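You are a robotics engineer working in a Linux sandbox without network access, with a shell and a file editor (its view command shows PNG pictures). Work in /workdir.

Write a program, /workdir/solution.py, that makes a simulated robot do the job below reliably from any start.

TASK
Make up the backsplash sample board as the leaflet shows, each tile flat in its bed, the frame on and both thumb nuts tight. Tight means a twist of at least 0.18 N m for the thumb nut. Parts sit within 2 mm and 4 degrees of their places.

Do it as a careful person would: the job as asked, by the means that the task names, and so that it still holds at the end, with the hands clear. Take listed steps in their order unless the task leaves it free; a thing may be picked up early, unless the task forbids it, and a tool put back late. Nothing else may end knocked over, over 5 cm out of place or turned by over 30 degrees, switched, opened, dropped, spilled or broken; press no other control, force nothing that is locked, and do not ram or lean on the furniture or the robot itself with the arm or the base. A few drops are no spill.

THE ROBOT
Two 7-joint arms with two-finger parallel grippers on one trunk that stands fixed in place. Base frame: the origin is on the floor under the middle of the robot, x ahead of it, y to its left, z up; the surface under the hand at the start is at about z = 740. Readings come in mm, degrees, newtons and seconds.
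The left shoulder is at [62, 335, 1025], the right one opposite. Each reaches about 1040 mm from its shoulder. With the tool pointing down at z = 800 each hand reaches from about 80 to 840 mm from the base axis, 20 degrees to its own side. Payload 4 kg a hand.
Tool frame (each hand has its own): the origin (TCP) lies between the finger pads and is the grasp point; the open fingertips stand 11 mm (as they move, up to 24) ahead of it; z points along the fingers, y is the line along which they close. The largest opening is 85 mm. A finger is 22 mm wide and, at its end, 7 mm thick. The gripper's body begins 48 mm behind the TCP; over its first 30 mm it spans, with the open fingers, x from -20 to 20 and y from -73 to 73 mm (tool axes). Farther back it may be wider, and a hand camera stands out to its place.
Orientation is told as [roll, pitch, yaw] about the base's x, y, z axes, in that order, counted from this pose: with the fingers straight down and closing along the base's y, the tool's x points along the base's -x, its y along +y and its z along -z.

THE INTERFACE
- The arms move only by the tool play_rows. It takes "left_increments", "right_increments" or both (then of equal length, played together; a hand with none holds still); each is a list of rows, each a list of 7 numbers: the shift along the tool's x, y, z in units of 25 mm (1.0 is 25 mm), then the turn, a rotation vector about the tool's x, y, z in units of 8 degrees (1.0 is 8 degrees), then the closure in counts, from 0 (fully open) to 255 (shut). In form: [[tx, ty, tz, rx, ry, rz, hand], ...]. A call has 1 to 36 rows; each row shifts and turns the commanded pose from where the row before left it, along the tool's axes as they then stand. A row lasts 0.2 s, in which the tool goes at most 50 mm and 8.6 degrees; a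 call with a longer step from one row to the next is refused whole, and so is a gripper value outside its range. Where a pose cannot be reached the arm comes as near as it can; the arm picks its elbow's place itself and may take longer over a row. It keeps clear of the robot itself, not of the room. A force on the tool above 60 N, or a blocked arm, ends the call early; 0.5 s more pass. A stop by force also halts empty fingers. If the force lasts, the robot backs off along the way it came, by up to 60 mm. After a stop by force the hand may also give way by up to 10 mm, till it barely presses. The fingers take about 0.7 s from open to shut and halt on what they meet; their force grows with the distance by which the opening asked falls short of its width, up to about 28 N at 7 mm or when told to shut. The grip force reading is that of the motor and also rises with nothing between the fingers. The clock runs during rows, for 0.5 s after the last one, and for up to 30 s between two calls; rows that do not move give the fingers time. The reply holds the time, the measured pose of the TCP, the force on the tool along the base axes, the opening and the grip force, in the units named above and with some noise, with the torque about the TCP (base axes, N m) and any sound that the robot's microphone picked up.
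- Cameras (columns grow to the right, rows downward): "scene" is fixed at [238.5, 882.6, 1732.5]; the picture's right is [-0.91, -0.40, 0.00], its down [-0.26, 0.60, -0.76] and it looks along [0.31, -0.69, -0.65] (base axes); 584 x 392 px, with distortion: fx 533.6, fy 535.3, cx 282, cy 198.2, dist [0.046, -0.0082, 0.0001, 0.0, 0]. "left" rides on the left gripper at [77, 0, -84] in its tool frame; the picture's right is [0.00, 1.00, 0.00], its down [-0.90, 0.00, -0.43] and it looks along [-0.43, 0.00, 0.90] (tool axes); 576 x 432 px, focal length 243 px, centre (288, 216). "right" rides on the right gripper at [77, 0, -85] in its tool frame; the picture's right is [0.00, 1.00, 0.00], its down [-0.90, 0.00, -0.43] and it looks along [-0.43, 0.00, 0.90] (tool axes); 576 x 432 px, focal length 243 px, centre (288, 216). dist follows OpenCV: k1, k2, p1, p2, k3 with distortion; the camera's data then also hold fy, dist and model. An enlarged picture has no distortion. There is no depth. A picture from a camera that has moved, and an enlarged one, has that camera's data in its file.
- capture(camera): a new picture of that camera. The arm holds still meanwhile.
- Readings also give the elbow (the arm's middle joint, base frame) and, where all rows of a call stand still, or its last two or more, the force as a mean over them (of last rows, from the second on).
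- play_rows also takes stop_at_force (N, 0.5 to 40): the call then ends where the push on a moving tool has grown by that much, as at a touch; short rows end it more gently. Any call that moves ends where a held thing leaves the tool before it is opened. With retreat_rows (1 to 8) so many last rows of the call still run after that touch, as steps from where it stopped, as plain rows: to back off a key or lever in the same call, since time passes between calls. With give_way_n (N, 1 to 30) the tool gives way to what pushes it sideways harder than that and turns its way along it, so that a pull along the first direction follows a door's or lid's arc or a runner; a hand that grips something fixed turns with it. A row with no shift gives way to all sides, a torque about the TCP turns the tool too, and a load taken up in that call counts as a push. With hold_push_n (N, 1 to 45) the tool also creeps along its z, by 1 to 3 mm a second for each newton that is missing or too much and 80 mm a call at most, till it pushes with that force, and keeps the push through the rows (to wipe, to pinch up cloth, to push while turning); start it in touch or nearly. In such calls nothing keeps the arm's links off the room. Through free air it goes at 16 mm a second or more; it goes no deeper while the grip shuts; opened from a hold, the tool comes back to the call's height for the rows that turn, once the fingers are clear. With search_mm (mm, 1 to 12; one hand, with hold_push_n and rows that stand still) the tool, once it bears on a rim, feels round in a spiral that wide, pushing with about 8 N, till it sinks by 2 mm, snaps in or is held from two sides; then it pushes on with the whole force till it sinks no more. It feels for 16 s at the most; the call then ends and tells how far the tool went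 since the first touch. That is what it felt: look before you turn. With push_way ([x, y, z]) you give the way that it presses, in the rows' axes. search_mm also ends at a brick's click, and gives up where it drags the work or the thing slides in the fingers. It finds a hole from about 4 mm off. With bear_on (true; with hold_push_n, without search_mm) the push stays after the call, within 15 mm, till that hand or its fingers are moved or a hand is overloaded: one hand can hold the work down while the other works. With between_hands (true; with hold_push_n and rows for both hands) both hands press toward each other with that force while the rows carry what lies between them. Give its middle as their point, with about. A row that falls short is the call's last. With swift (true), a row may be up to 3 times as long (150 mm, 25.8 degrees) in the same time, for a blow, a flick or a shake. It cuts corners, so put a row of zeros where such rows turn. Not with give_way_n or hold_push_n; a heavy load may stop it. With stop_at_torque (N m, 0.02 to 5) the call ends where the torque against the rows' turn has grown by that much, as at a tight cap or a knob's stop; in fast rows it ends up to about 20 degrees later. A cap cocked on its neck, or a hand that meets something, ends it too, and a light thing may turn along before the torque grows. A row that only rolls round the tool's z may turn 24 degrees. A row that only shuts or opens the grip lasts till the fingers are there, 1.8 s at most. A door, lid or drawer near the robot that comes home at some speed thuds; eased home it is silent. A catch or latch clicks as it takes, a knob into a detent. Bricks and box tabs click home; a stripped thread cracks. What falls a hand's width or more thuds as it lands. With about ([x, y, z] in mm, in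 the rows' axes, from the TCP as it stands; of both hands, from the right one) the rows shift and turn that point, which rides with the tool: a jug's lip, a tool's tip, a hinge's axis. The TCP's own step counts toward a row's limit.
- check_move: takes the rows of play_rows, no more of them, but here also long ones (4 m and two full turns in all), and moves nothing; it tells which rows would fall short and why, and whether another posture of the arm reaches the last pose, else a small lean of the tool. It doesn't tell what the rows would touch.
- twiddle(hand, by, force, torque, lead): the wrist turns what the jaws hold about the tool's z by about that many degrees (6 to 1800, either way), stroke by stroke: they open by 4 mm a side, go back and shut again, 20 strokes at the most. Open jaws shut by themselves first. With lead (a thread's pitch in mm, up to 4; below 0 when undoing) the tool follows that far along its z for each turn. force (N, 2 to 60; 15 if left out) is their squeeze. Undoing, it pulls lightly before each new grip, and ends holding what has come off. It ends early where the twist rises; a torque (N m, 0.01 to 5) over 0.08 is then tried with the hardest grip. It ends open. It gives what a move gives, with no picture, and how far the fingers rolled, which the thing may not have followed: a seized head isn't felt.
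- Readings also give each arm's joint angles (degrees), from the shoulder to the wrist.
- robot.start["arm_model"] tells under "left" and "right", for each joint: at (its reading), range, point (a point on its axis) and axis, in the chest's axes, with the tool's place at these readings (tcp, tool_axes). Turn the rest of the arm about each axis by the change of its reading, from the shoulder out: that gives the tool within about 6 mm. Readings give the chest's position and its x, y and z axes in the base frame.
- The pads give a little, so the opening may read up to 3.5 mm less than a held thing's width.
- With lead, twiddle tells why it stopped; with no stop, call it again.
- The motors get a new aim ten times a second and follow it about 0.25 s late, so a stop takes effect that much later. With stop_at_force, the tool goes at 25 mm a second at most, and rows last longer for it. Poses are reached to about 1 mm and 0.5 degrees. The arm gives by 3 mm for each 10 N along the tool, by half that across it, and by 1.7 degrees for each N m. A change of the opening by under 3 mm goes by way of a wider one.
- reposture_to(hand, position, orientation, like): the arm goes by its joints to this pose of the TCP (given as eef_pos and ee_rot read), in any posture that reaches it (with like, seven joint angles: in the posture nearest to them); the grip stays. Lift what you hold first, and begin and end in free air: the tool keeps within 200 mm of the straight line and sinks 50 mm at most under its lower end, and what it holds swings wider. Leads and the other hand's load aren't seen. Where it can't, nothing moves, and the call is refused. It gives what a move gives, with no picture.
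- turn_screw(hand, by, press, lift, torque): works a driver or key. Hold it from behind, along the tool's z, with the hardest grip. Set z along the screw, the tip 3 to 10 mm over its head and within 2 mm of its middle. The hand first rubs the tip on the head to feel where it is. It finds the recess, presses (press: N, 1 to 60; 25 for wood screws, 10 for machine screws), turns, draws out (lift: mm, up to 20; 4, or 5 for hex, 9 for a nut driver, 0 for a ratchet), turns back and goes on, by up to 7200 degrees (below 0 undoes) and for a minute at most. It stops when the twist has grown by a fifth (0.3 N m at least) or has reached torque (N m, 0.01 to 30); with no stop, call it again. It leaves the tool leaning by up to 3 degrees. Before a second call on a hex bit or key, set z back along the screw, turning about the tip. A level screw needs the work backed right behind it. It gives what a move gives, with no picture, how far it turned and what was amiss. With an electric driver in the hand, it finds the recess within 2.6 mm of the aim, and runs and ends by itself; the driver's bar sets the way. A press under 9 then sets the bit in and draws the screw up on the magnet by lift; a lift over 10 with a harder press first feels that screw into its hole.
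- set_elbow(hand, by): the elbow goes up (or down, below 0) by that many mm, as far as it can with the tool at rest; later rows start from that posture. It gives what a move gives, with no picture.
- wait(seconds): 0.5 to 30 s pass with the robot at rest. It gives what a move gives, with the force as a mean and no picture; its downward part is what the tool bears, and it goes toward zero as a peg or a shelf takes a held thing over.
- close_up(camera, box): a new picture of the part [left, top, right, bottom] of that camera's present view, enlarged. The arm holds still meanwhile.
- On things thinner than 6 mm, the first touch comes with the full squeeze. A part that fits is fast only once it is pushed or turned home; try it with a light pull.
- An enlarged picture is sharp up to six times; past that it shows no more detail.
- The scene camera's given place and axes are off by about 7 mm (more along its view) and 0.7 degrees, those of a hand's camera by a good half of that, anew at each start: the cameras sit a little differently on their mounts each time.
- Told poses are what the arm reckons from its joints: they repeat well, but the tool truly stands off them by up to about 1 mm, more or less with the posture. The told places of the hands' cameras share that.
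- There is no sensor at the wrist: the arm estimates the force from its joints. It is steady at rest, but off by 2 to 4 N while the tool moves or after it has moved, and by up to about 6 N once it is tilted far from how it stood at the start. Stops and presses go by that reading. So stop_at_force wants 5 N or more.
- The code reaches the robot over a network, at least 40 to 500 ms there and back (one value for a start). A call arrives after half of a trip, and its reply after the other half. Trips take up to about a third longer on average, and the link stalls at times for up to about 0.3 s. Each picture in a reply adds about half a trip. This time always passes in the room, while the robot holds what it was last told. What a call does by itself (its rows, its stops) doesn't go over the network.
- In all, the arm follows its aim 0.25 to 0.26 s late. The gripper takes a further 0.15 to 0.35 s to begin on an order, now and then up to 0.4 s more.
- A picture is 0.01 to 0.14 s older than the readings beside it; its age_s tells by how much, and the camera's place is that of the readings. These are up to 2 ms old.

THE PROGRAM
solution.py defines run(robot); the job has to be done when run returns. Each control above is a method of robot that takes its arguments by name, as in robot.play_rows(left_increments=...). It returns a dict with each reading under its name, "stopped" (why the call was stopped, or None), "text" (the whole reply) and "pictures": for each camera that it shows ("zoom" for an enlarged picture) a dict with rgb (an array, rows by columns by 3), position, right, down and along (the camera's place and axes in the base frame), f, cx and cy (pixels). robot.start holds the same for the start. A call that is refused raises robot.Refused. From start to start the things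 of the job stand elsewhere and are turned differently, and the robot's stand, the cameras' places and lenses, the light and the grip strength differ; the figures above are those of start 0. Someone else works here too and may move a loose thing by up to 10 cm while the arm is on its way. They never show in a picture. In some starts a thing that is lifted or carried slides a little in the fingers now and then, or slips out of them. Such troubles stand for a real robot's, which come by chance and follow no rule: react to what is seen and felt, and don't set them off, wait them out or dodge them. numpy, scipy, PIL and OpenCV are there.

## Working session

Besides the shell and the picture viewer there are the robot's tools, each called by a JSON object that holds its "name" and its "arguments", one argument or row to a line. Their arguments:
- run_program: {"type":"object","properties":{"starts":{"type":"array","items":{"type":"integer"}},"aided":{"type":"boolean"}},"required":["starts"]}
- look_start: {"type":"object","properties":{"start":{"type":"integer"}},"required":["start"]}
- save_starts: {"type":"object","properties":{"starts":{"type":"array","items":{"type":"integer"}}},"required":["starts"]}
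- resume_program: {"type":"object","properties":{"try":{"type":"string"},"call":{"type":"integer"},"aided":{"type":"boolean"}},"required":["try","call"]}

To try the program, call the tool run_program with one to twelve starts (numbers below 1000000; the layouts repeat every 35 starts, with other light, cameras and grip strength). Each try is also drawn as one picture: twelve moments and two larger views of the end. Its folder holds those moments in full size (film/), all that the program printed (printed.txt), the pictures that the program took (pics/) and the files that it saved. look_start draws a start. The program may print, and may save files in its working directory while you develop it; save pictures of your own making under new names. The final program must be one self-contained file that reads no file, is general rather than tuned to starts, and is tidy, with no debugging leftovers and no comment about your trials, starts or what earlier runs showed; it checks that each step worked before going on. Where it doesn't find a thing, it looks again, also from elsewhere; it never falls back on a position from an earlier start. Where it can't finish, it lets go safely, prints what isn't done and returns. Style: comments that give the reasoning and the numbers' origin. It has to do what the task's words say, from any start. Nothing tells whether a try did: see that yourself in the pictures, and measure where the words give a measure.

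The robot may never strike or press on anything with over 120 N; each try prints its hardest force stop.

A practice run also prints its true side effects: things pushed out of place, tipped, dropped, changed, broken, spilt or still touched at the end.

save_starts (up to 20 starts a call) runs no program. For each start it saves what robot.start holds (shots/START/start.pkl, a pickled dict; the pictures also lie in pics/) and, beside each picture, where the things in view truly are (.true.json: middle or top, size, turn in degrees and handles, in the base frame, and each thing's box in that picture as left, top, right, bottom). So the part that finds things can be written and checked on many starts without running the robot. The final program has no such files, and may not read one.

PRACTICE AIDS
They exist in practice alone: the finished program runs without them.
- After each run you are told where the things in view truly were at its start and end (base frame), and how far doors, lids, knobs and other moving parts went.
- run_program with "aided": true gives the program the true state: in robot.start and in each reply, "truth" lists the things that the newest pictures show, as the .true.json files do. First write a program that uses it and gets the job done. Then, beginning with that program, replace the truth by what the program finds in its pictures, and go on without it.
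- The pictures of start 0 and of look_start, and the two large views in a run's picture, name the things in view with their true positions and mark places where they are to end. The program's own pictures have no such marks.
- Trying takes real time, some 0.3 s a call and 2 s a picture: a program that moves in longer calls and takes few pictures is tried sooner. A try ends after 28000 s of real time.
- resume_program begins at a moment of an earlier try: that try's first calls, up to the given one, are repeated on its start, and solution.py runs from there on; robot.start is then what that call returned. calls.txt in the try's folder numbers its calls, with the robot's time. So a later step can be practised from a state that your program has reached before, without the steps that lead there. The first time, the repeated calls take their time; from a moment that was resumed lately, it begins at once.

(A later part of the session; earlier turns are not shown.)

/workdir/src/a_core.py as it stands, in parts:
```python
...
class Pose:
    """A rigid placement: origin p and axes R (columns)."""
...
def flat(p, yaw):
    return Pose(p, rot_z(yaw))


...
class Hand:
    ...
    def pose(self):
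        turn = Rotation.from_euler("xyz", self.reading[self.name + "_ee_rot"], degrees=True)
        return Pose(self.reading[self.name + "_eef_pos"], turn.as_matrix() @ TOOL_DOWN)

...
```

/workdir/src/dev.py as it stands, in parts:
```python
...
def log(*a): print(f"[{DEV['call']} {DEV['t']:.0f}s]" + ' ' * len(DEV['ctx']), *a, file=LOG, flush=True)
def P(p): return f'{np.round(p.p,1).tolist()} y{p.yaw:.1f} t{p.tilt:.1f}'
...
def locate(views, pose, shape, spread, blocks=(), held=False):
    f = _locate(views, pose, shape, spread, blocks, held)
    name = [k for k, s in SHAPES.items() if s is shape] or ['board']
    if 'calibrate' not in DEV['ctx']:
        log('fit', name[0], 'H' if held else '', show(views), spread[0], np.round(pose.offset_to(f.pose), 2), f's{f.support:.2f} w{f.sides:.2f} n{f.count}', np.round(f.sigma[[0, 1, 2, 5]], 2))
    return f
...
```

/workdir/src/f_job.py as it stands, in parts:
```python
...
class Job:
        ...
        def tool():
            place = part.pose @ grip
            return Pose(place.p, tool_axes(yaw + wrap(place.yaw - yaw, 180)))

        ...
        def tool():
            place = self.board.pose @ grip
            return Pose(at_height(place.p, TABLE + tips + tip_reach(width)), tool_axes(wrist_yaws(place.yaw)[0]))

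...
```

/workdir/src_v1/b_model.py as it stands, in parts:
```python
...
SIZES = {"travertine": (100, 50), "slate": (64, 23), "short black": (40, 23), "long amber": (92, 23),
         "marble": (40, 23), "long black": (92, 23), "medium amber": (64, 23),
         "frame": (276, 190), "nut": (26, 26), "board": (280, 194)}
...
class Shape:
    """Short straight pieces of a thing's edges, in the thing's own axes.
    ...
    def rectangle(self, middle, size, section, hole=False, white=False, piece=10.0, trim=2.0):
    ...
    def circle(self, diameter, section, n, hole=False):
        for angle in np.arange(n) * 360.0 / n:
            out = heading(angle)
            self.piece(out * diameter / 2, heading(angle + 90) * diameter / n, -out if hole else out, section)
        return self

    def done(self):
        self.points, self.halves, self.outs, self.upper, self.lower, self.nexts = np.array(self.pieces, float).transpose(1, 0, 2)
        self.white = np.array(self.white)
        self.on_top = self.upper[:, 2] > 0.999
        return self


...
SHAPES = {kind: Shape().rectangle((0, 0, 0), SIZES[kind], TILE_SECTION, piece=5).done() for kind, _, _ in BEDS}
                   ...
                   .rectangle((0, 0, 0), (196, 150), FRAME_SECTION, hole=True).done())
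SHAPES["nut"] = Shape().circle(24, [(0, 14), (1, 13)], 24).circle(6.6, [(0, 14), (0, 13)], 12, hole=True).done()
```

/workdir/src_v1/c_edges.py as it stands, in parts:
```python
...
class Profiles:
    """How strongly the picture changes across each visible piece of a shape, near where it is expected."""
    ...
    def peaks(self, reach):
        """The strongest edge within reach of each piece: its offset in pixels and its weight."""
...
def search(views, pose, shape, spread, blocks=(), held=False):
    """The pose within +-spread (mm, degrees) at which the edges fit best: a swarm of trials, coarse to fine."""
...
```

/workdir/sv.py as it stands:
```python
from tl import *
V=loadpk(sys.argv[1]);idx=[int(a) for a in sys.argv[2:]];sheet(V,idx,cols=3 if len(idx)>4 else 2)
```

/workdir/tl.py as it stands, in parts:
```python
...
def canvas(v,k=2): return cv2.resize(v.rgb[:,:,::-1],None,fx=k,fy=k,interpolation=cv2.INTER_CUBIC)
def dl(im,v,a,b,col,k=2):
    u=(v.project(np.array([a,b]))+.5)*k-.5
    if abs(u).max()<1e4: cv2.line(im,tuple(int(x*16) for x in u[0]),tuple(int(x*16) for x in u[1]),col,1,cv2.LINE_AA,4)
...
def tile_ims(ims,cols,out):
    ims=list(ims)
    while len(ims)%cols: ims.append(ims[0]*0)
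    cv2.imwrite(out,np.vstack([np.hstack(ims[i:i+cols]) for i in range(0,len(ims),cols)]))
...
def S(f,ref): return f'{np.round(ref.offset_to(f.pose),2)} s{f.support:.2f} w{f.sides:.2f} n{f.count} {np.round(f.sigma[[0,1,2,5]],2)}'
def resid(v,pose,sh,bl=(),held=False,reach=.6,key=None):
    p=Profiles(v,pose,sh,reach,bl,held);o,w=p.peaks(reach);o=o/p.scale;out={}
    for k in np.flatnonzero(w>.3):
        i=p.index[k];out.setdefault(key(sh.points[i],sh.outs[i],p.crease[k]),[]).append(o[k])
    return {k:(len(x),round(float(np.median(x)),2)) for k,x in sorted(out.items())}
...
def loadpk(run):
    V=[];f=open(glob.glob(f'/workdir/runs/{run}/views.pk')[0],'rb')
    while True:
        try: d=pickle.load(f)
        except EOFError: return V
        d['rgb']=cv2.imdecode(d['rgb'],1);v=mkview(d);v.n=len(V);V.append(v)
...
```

View /workdir/pics/s.png

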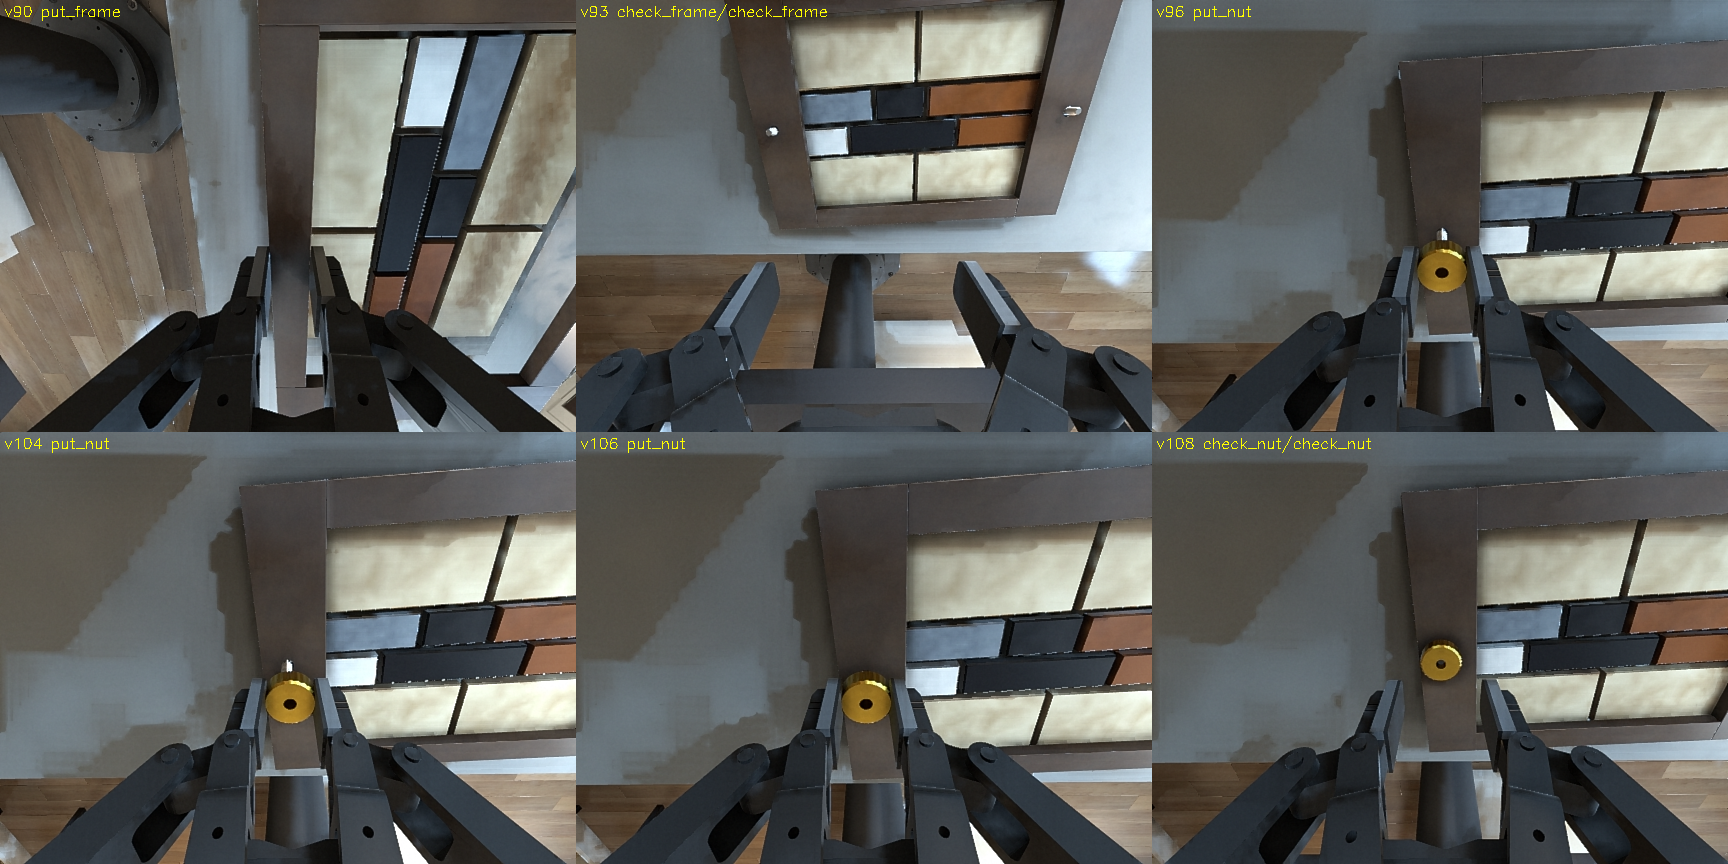

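```bash
cd /workdir && python3 sv.py 014_start8 40 42 49 50 51 57; cp pics/s.png pics/s2.png; python3 sv.py 014_start8 52 53 54 55; grep -n "lay_tile left .short" -A8 runs/014_start8/log.txt | cut -c1-200; tail -50 runs/014_start8/calls.txt | head -20 | cut -c1-200
```

```text
91:[265 446s] > lay_tile left [short black,-14,13.50]
92-[270 454s]  fit short black H [v51] 1.5 [-1.09  0.54 -0.97 -0.49  0.91  0.07] s0.44 w0.71 n23 [0.21 0.07 0.25 0.13]
93-[270 454s]  fit short black H [v51] 10 [-0.94  0.96 -0.62 -0.38  3.83  0.16] s0.88 w0.86 n19 [0.23 0.08 0.26 0.22]
94-[270 454s]  TROUBLE the short black cannot be made out in the fingers
95-[270 454s] > let_go
96-[272 458s]  ! play_rows [582.9, -66.9, 825.4] 0.0 stopped in row 17 (left hand): the held thing left the tool; the commanded pose is now the measured one 
97-[276 470s]  > survey
98-[290 495s] found board@[688, 254, 740]/91 frame@[684, 514, 741]/0 travertine@[774, -154, 740]/176 travertine@[660, -12, 740]/92 long amber@[534, -42, 740]/104 medium amber@[832, -2, 740]/120 long b
99-[290 495s] > slide right short black@[944, -706, 740]/60 [-120.0, 30.0, 0.0]
263 444.1 s play_rows
264 444.9 s play_rows
265 446.1 s play_rows
266 448.3 s play_rows
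267 452.7 s play_rows
268 453.5 s play_rows
269 453.6 s capture
270 453.7 s close_up
271 454.6 s play_rows
272 458.5 s play_rows
273 464.9 s play_rows
274 466.4 s play_rows
275 467.8 s play_rows
276 469.6 s play_rows
277 471.2 s play_rows
278 475.0 s play_rows
279 475.0 s close_up
280 477.7 s play_rows
281 478.5 s play_rows
282 478.6 s close_up
```

View /workdir/pics/s2.png

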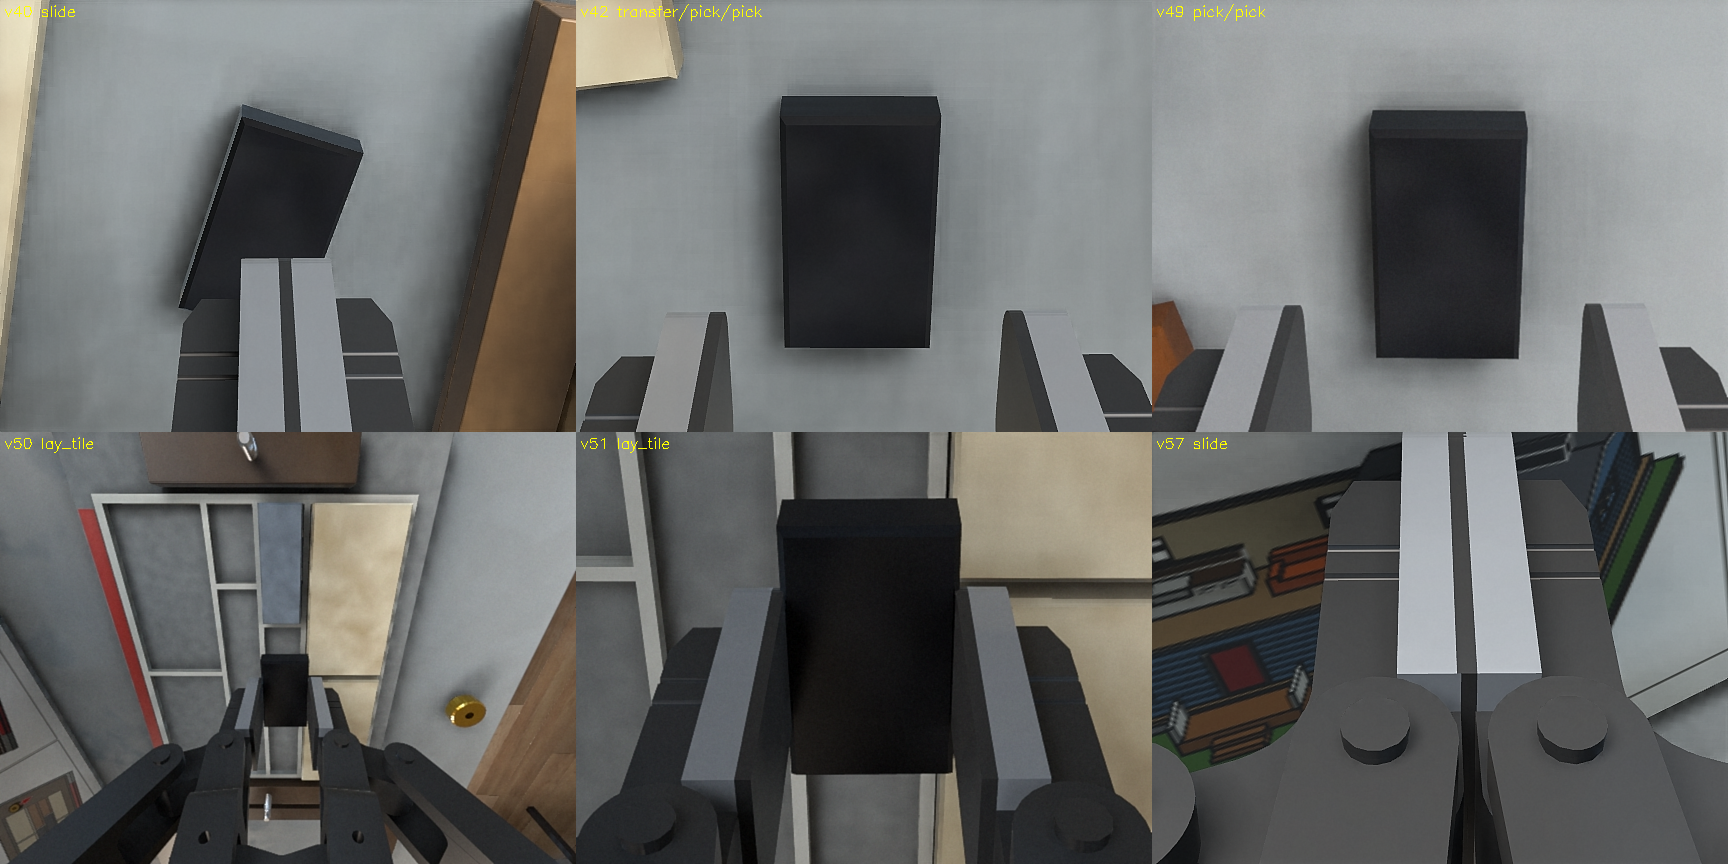

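View /workdir/pics/s.png

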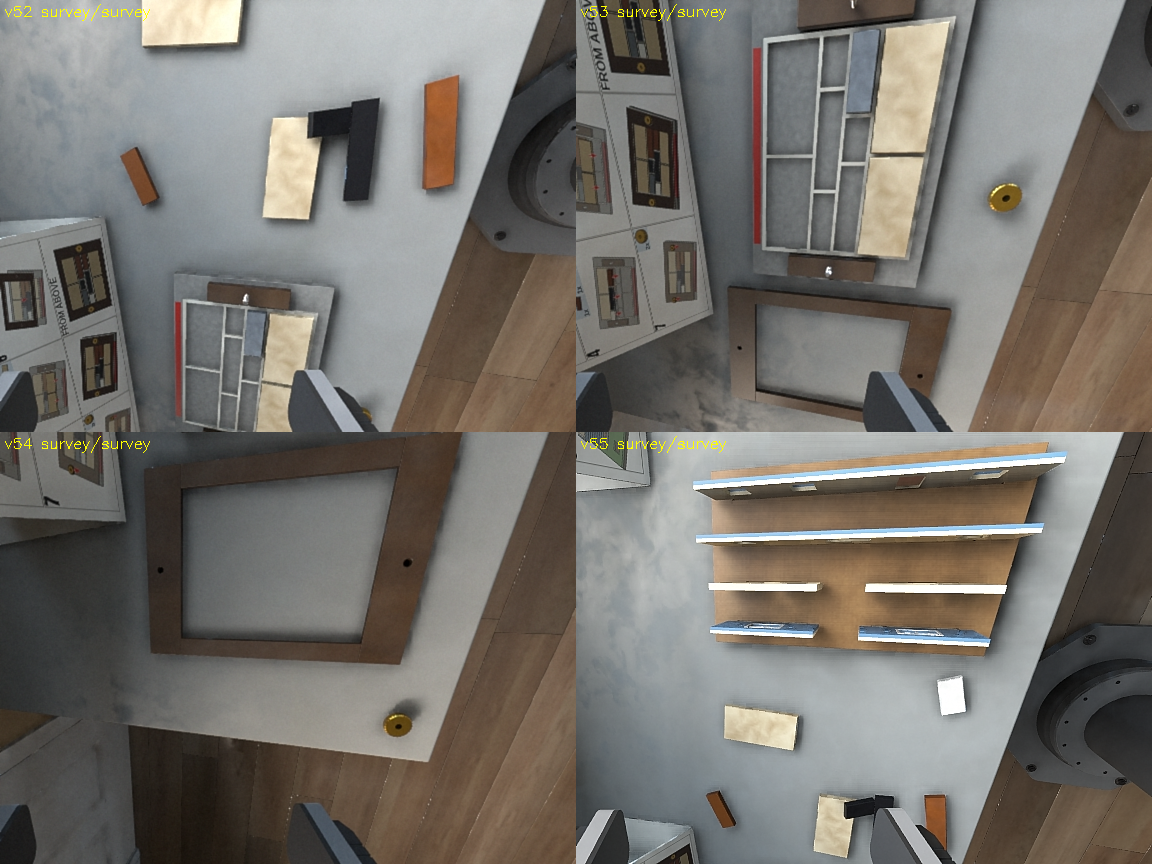

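```bash
cd /workdir && cat > t10.py <<'EOF'
from tl import *
V=loadpk('014_start8')
def dfit(v,pose,sh,held=False,k=2,bl=()):
    im=canvas(v,k);p=Profiles(v,pose,sh,.4,bl,held);o,w=p.peaks(.4)
    for i,j in enumerate(p.index):
        good=w[i]>.3 and abs(o[i])<max(.9,.25*p.scale[i])
        dl(im,v,pose(sh.points[j]-sh.halves[j]*.6),pose(sh.points[j]+sh.halves[j]*.6),((0,255,0) if good else (0,0,255)) if not p.crease[i] else ((255,255,0) if good else (255,0,255)),k)
    return im
if __name__=='__main__':
    sh=SHAPES['short black'];ims=[]
    f=locate([V[42]],flat([693,-196,740],171),sh,(10,10,1.5,.4,.4,9));print(S(f,f.pose));ims.append(dfit(V[42],f.pose,sh))
    v=V[51];f=locate([v],v.tool@Pose(*v.d['held']),sh,(1.5, 1, 1.2, 1, 1.2, 0.7),held=True);print(S(f,f.pose));ims.append(dfit(v,f.pose,sh,True))
    tile_ims([im[100:760,250:900] for im in ims],2,'pics/s.png')
EOF
python3 t10.py
```

```text
[0. 0. 0. 0. 0. 0.] s0.82 w1.00 n40 [0.12 0.04 0.18 0.08]
[0. 0. 0. 0. 0. 0.] s0.44 w0.71 n23 [0.21 0.07 0.25 0.13]
```

View /workdir/pics/s.png

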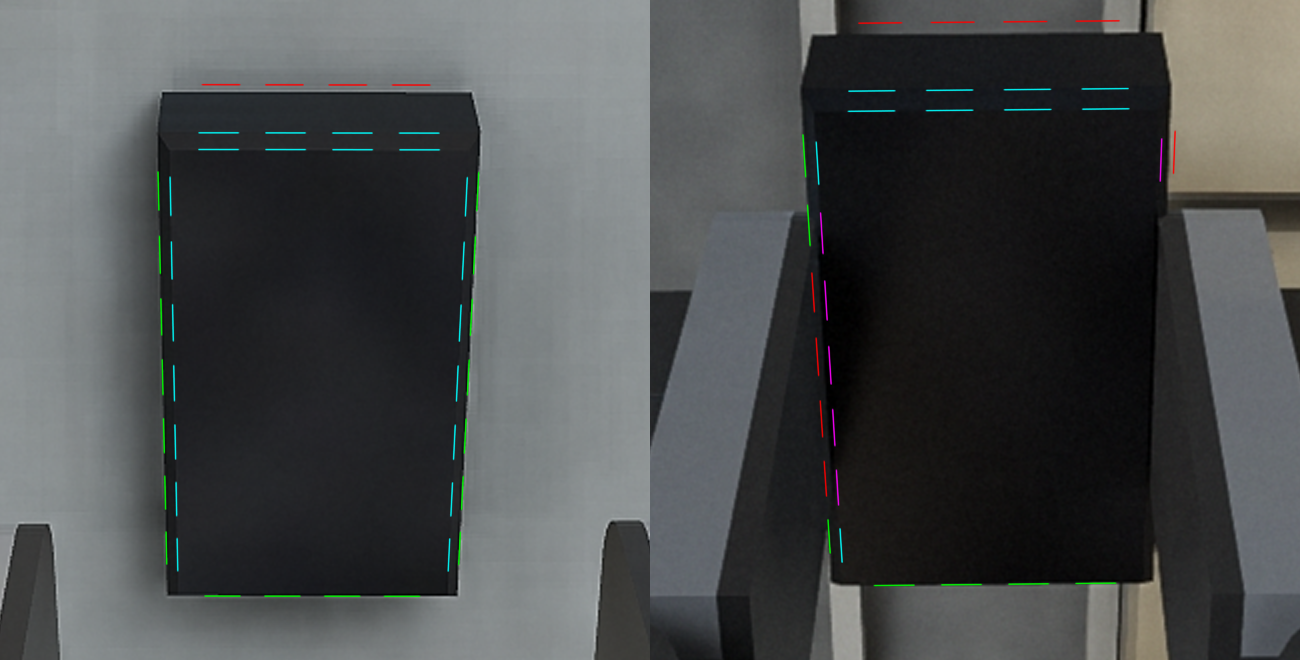

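```bash
cd /workdir && cat > t11.py <<'EOF'
from tl import *
import re
def mk(kind,q): return Shape().rectangle((0,0,0),np.add(SIZES[kind],2*q[3]),[(-q[0],10),(0,10-q[1]),(-q[4],q[2])],piece=5).done()
data={}
for run in ('014_start0','014_start8'):
    V=loadpk(run);L=open(f'runs/{run}/log.txt').read().split('\n')
    for a,b in zip(L,L[1:]):
        m=re.search(r'> pick \w+ ([a-z ]+)@\[(\S+), (\S+), \S+\]/(\S+)',a);n=re.search(r'\[v(\d+)\]',b)
        if m and n and m[1] not in('nut','frame'):
            v=V[int(n[1])];sh=mk(m[1],[1.1,1.1,1.1,0,0]);f=locate([v],flat([float(m[2]),float(m[3]),740],float(m[4])),sh,(10,10,1.5,.4,.4,9))
            p=Profiles(v,f.pose,sh,.6);o,w=p.peaks(.45);o=o/p.scale
            r={}
            for k in np.flatnonzero(w>.3):
                i=p.index[k];r.setdefault((i%3,'c' if p.crease[k] else 'o','x' if abs(sh.outs[i][0]) else 'y'),[]).append(o[k])
            print(m[1],f's{f.support:.2f} n{f.count} z{f.pose.p[2]-740:.2f}',' '.join(f'{a}{b}{c}:{np.median(x):.2f}({len(x)})' for (a,b,c),x in sorted(r.items())))
EOF
python3 t11.py
```

```text
travertine s0.95 n95 z-0.64 0cx:0.16(8) 0cy:0.19(30) 1cx:0.05(4) 1ox:-0.01(9) 1oy:-0.02(32) 2ox:-0.03(9)
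travertine s1.00 n109 z-0.39 0cx:0.17(9) 0cy:0.17(34) 1cx:0.01(9) 1ox:0.00(9) 1oy:-0.02(38) 2ox:-0.03(9)
slate s1.00 n62 z-0.33 0cx:0.11(4) 0cy:0.19(24) 1cx:0.01(4) 1ox:-0.02(4) 1oy:-0.01(24) 2ox:-0.09(4)
short black s1.00 n40 z-0.79 0cx:0.13(4) 0cy:0.23(14) 1cx:0.02(4) 1ox:-0.02(4) 1oy:0.01(14) 2ox:-0.09(4)
long amber s1.00 n65 z-1.11 0cx:0.08(4) 0cy:0.25(20) 1cx:-0.00(4) 1ox:0.02(4) 1oy:-0.03(36) 2ox:-0.01(4)
marble s1.00 n34 z-0.67 0cx:0.18(1) 0cy:0.22(7) 1cx:0.11(4) 1ox:-0.03(4) 1oy:0.02(14) 2ox:-0.04(4)
long black s1.00 n83 z-0.61 0cx:0.14(4) 0cy:0.18(36) 1cx:0.02(4) 1ox:-0.02(4) 1oy:-0.01(36) 2ox:-0.07(4)
medium amber s1.00 n51 z-0.98 0cx:0.11(4) 0cy:0.24(16) 1cx:0.01(4) 1ox:-0.01(4) 1oy:-0.01(24) 2ox:-0.06(4)
travertine s0.93 n86 z-0.44 0cy:0.18(28) 1cx:0.25(8) 1ox:-0.02(9) 1oy:-0.02(30) 2ox:-0.00(9)
travertine s1.00 n95 z-0.41 0cx:0.24(9) 0cy:0.18(21) 1cx:0.06(9) 1ox:-0.01(9) 1oy:-0.01(38) 2ox:-0.10(9)
travertine s0.80 n74 z-0.74 0cx:0.13(9) 0cy:0.28(30) 1cx:-0.01(9) 1ox:-0.00(9) 1oy:-0.01(27) 2ox:-0.02(9)
travertine s0.80 n74 z-1.08 0cx:0.14(9) 0cy:0.27(29) 1cx:-0.02(9) 1ox:-0.01(9) 1oy:-0.01(26) 2ox:-0.03(9)
travertine s0.82 n88 z-0.51 0cx:0.16(9) 0cy:0.21(26) 1cx:-0.03(9) 1ox:0.00(9) 1oy:-0.01(27) 2ox:-0.01(9)
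slate s0.97 n53 z-0.79 0cx:0.17(2) 0cy:0.23(18) 1cx:0.05(4) 1ox:-0.03(4) 1oy:0.01(21) 2ox:-0.05(4)
travertine s1.00 n96 z0.52 0cx:0.17(9) 0cy:0.19(22) 1cx:0.02(9) 1ox:-0.00(9) 1oy:-0.00(38) 2ox:-0.04(9)
short black s1.00 n43 z0.47 0cx:0.19(4) 0cy:0.23(14) 1cx:0.05(4) 1ox:-0.02(4) 1oy:0.01(14) 2ox:-0.04(4)
short black s1.00 n41 z0.45 0cx:0.13(4) 0cy:0.22(11) 1cx:0.03(4) 1ox:-0.02(4) 1oy:0.02(14) 2ox:-0.07(4)
short black s1.00 n39 z-1.34 0cx:0.15(4) 0cy:0.24(14) 1cx:0.04(4) 1ox:-0.02(4) 1oy:0.01(14) 2ox:-0.07(4)
```

```bash
cd /workdir && sed -i 's/^TILE_SECTION = .*/TILE_SECTION = [(-0.92, THICK), (0, THICK - 1.1), (0, 1.2)]  # the edges are bevelled/' src/b_model.py && cat > t12.py <<'EOF'
from t10 import *
V=loadpk('014_start0');sh=SHAPES['nut'];ims=[]
f=locate([V[95]],flat([597,327,740],0),sh,(10,10,1.5,.4,.4,0));print(S(f,f.pose),P(f.pose));ims.append(dfit(V[95],f.pose,sh))
v=V[107];f=locate([v],v.tool@Pose(*v.d['held']),sh,(2,1,2,1,2,0),held=True);print(S(f,f.pose));ims.append(dfit(v,f.pose,sh,True))
v=V[109];f=locate([v],flat([633,20,773],0),sh,(3,3,3,1,1,0));print(S(f,f.pose),P(f.pose));ims.append(dfit(v,f.pose,sh))
ims=[im[120:720,290:870] for im in ims]
sh=SHAPES['frame']
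for n in (94,104,108):
    v=V[n];f=locate([v],flat([640.5,-101.5,764],-87),sh,(5,5,2,.3,.3,2));print(S(f,f.pose),P(f.pose));im=dfit(v,f.pose,sh);ims.append(cv2.resize(im,(580,435)));ims[-1]=np.vstack([ims[-1],np.zeros((165,580,3),np.uint8)])
    print(resid(v,f.pose,sh,key=lambda p,o,c:(round(p[2],1),round(abs(p@o)),int(o[0]),int(o[1]),bool(c))))
tile_ims(ims,3,'pics/s.png')
EOF
python3 t12.py
```

```text
[0. 0. 0. 0. 0. 0.] s0.67 w0.70 n49 [0.14 0.05 0.17 0.  ] [597.21, 325.9, 740.2] yaw -0.00 tilt 0.12
[0. 0. 0. 0. 0. 0.] s0.77 w0.90 n42 [0.26 0.07 0.26 0.  ]
[0. 0. 0. 0. 0. 0.] s0.83 w1.00 n52 [0.18 0.07 0.23 0.  ] [633.3, 19.79, 772.01] yaw 0.00 tilt 1.27
[0. 0. 0. 0. 0. 0.] s0.95 w0.97 n187 [0.08 0.04 0.06 0.03] [641.52, -102.44, 763.95] yaw -86.91 tilt 0.29
{(np.float64(0.0), 75, 0, 1, False): (19, 0.04), (np.float64(0.0), 98, -1, 0, False): (15, 0.26), (np.float64(0.0), 98, 1, 0, False): (15, 0.11), (np.float64(8.4), 75, 0, -1, False): (19, -0.11), (np.float64(8.4), 75, 0, 1, True): (19, 0.02), (np.float64(8.4), 95, 0, -1, False): (19, 0.02), (np.float64(8.4), 95, 0, 1, False): (26, -0.1), (np.float64(8.4), 98, -1, 0, True): (15, -0.26), (np.float64(8.4), 98, 1, 0, True): (15, 0.24), (np.float64(8.4), 138, -1, 0, False): (17, 0.2), (np.float64(8.4), 138, 1, 0, False): (19, 0.04)}
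[0. 0. 0. 0. 0. 0.] s1.00 w1.00 n58 [0.06 0.05 0.14 0.04] [639.96, -102.77, 762.94] yaw -87.28 tilt 0.19
{(np.float64(0.0), 75, 0, 1, False): (7, -0.02), (np.float64(8.4), 75, 0, -1, False): (11, 0.19), (np.float64(8.4), 75, 0, 1, True): (4, -0.35), (np.float64(8.4), 95, 0, 1, False): (14, 0.03), (np.float64(8.4), 98, 1, 0, False): (8, -0.23), (np.float64(8.4), 138, -1, 0, False): (12, -0.04), (np.float64(9.0), 94, 0, -1, False): (2, -0.3)}
[0. 0. 0. 0. 0. 0.] s0.96 w0.93 n81 [0.04 0.04 0.14 0.03] [640.0, -102.51, 762.88] yaw -87.18 tilt 0.27
{(np.float64(0.0), 75, 0, 1, False): (11, 0.01), (np.float64(0.0), 98, -1, 0, False): (2, -0.09), (np.float64(8.4), 75, 0, -1, False): (12, 0.15), (np.float64(8.4), 75, 0, 1, True): (6, -0.18), (np.float64(8.4), 95, 0, 1, False): (15, 0.07), (np.float64(8.4), 98, 1, 0, False): (15, -0.08), (np.float64(8.4), 138, -1, 0, False): (17, -0.08), (np.float64(9.0), 94, 0, -1, False): (4, -0.24)}
```

View /workdir/pics/s.png

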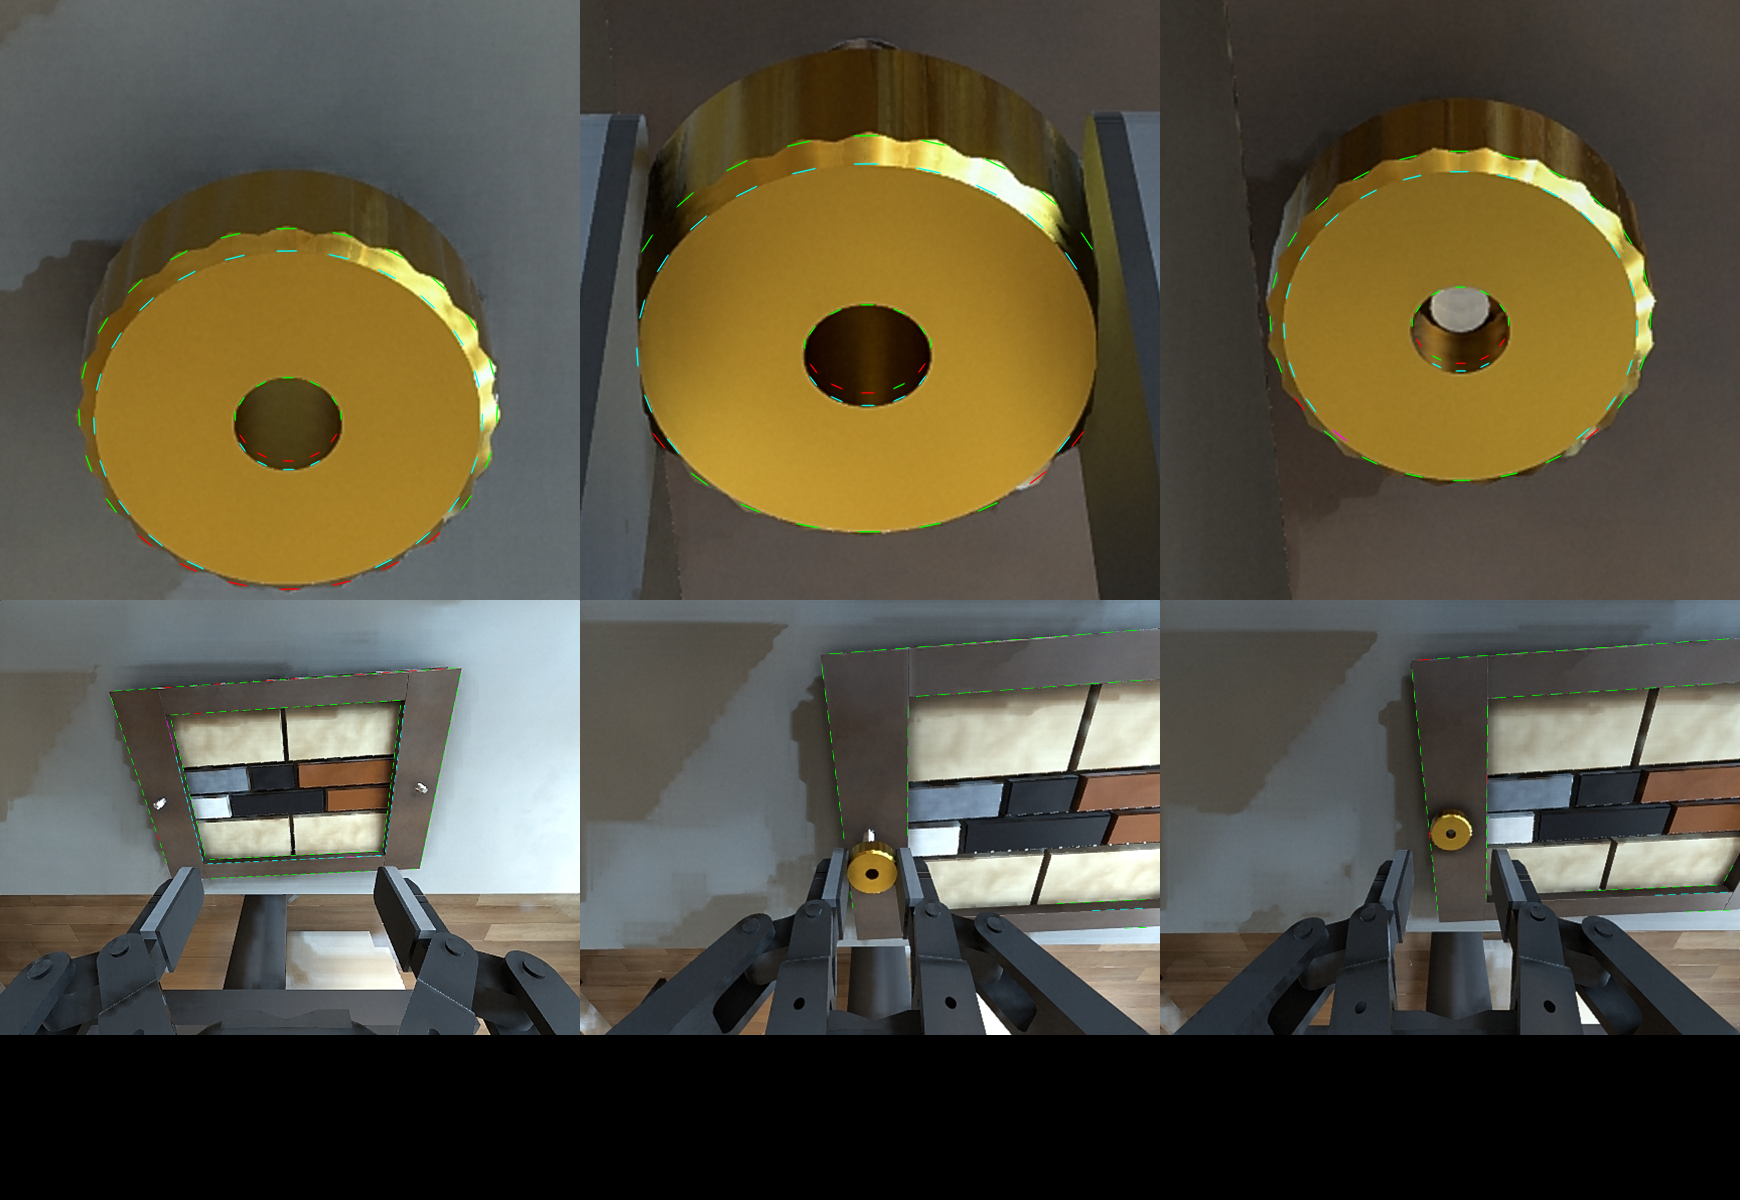

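```bash
cd /workdir && python3 - <<'EOF'
s=open('src/b_model.py').read()
s=s.replace('SHAPES["nut"] = Shape().circle(24, [(0, 14), (1, 13)], 24).circle(6.6, [(0, 14), (0, 13)], 12, hole=True).done()','SHAPES["nut"] = Shape().circle(24, [(0, 14)], 24).circle(6.6, [(0, 14)], 12, hole=True).done()  # inside the knurling')
open('src/b_model.py','w').write(s)
EOF
cat > t13.py <<'EOF'
from t10 import *
for run in sys.argv[1:]:
    V=loadpk(run)
    for a,v in zip(V,V[1:]):
        k=v.d['load']
        if k and v.f>300 and (a.n<2 or V[a.n-1].d['load'] is None):
            h=v.tool@Pose(*v.d['held'])
            sp={"nut": [(2, 1, 2, 1, 2, 0), (7, 1, 5, 2, 15, 0)]}.get(k, [(1.5, 1, 1.2, 1, 1.2, 0.7), (10, 1.5, 5, 3, 12, 2)])
            print(v.n,k[:8].ljust(8),*[S(locate([v],h,SHAPES[k],s,held=True),h)[:58].ljust(60) for s in sp])
EOF
python3 t13.py 014_start0 014_start8
```

```text
13 traverti [-0.75  0.35 -1.08  0.34  0.4  -0.08] s1.00 w1.00 n69 [0.0   [-8.2   0.29 -1.07 -1.12  0.39 -0.04] s0.97 w1.00 n64 [0.0  
22 traverti [-0.16  0.32 -1.33 -0.07  0.43  0.28] s1.00 w1.00 n60 [0.0   [-8.13  0.33 -1.25  0.55  0.37  0.29] s0.89 w1.00 n51 [0.0  
29 slate    [ 0.01 -0.29 -1.22  0.13 -0.65  0.13] s1.00 w1.00 n47 [0.1   [-0.   -0.28 -1.24  0.17 -0.64  0.13] s1.00 w1.00 n47 [0.1  
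38 short bl [-0.01 -0.32 -1.28  0.16 -0.01  0.2 ] s0.79 w0.80 n23 [0.1   [-0.02  0.08 -1.29  1.24  0.02 -0.7 ] s1.00 w1.00 n24 [0.1  
45 long amb [-0.11  0.24 -1.43 -0.32 -0.37  0.24] s1.00 w1.00 n49 [0.0   [-8.76  0.24 -1.52 -0.06 -0.29  0.23] s0.96 w1.00 n45 [0.0  
52 marble   [ 0.34 -0.34 -1.03  0.07 -0.3   0.16] s0.79 w1.00 n30 [0.1   [ 0.31 -0.33 -1.06  0.1  -0.29  0.17] s0.71 w1.00 n29 [0.1  
59 long bla [-0.61  0.3  -1.31  0.02  0.36  0.01] s1.00 w1.00 n52 [0.0   [-9.07  0.54 -0.09  0.52 -3.34  0.45] s0.80 w1.00 n52 [0.0  
66 medium a [ 0.07  0.24 -1.41 -0.35 -0.15  0.18] s0.95 w1.00 n39 [0.1   [ 0.11  0.22 -1.46 -0.48 -0.2   0.18] s0.95 w1.00 n39 [0.1  
75 traverti [ 0.75 -0.38 -1.19 -0.04 -0.2   0.13] s0.91 w1.00 n63 [0.0   [11.19  0.    0.66  2.2   3.13 -0.17] s0.64 w0.62 n40 [0.0  
84 traverti [ 0.51 -0.37 -1.48 -0.22 -0.37  0.09] s1.00 w1.00 n63 [0.0   [ 0.52 -0.38 -1.5  -0.27 -0.4   0.09] s0.97 w1.00 n62 [0.0  
97 nut      [-0.21 -0.52 -0.45 -0.85 -0.1   0.  ] s1.00 w1.00 n35 [0.2   [-0.25 -0.55 -0.48 -0.93 -0.06 -0.  ] s1.00 w1.00 n35 [0.2  
105 nut      [ 0.08 -0.44 -0.54 -0.14 -0.25 -0.  ] s1.00 w1.00 n33 [0.2   [ 0.1  -0.44 -0.52 -0.16 -0.27  0.  ] s1.00 w1.00 n33 [0.2  
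20 traverti [ 0.47 -0.28 -0.64 -0.23 -0.88  0.2 ] s0.73 w0.53 n45 [0.0   [ 9.2  -0.34 -0.83 -0.37 -2.76  0.64] s0.81 w0.71 n39 [0.0  
27 traverti [ 0.37 -0.44 -1.69  0.05 -0.48  0.03] s0.64 w0.60 n51 [0.0   [10.11 -0.6  -2.1  -0.8   0.86 -0.28] s0.73 w0.47 n36 [0.0  
34 slate    [ 0.28  0.5  -2.01  0.52  0.14  0.12] s0.79 w1.00 n47 [0.1   [ 0.31  0.53 -2.06  0.77  0.1   0.13] s0.79 w1.00 n47 [0.1  
51 short bl [-0.16  0.41 -2.03 -0.24  0.04  0.14] s0.75 w0.71 n24 [0.1   [-0.08 -0.05 -2.14 -1.57 -0.06 -0.85] s1.00 w1.00 n27 [0.1  
```

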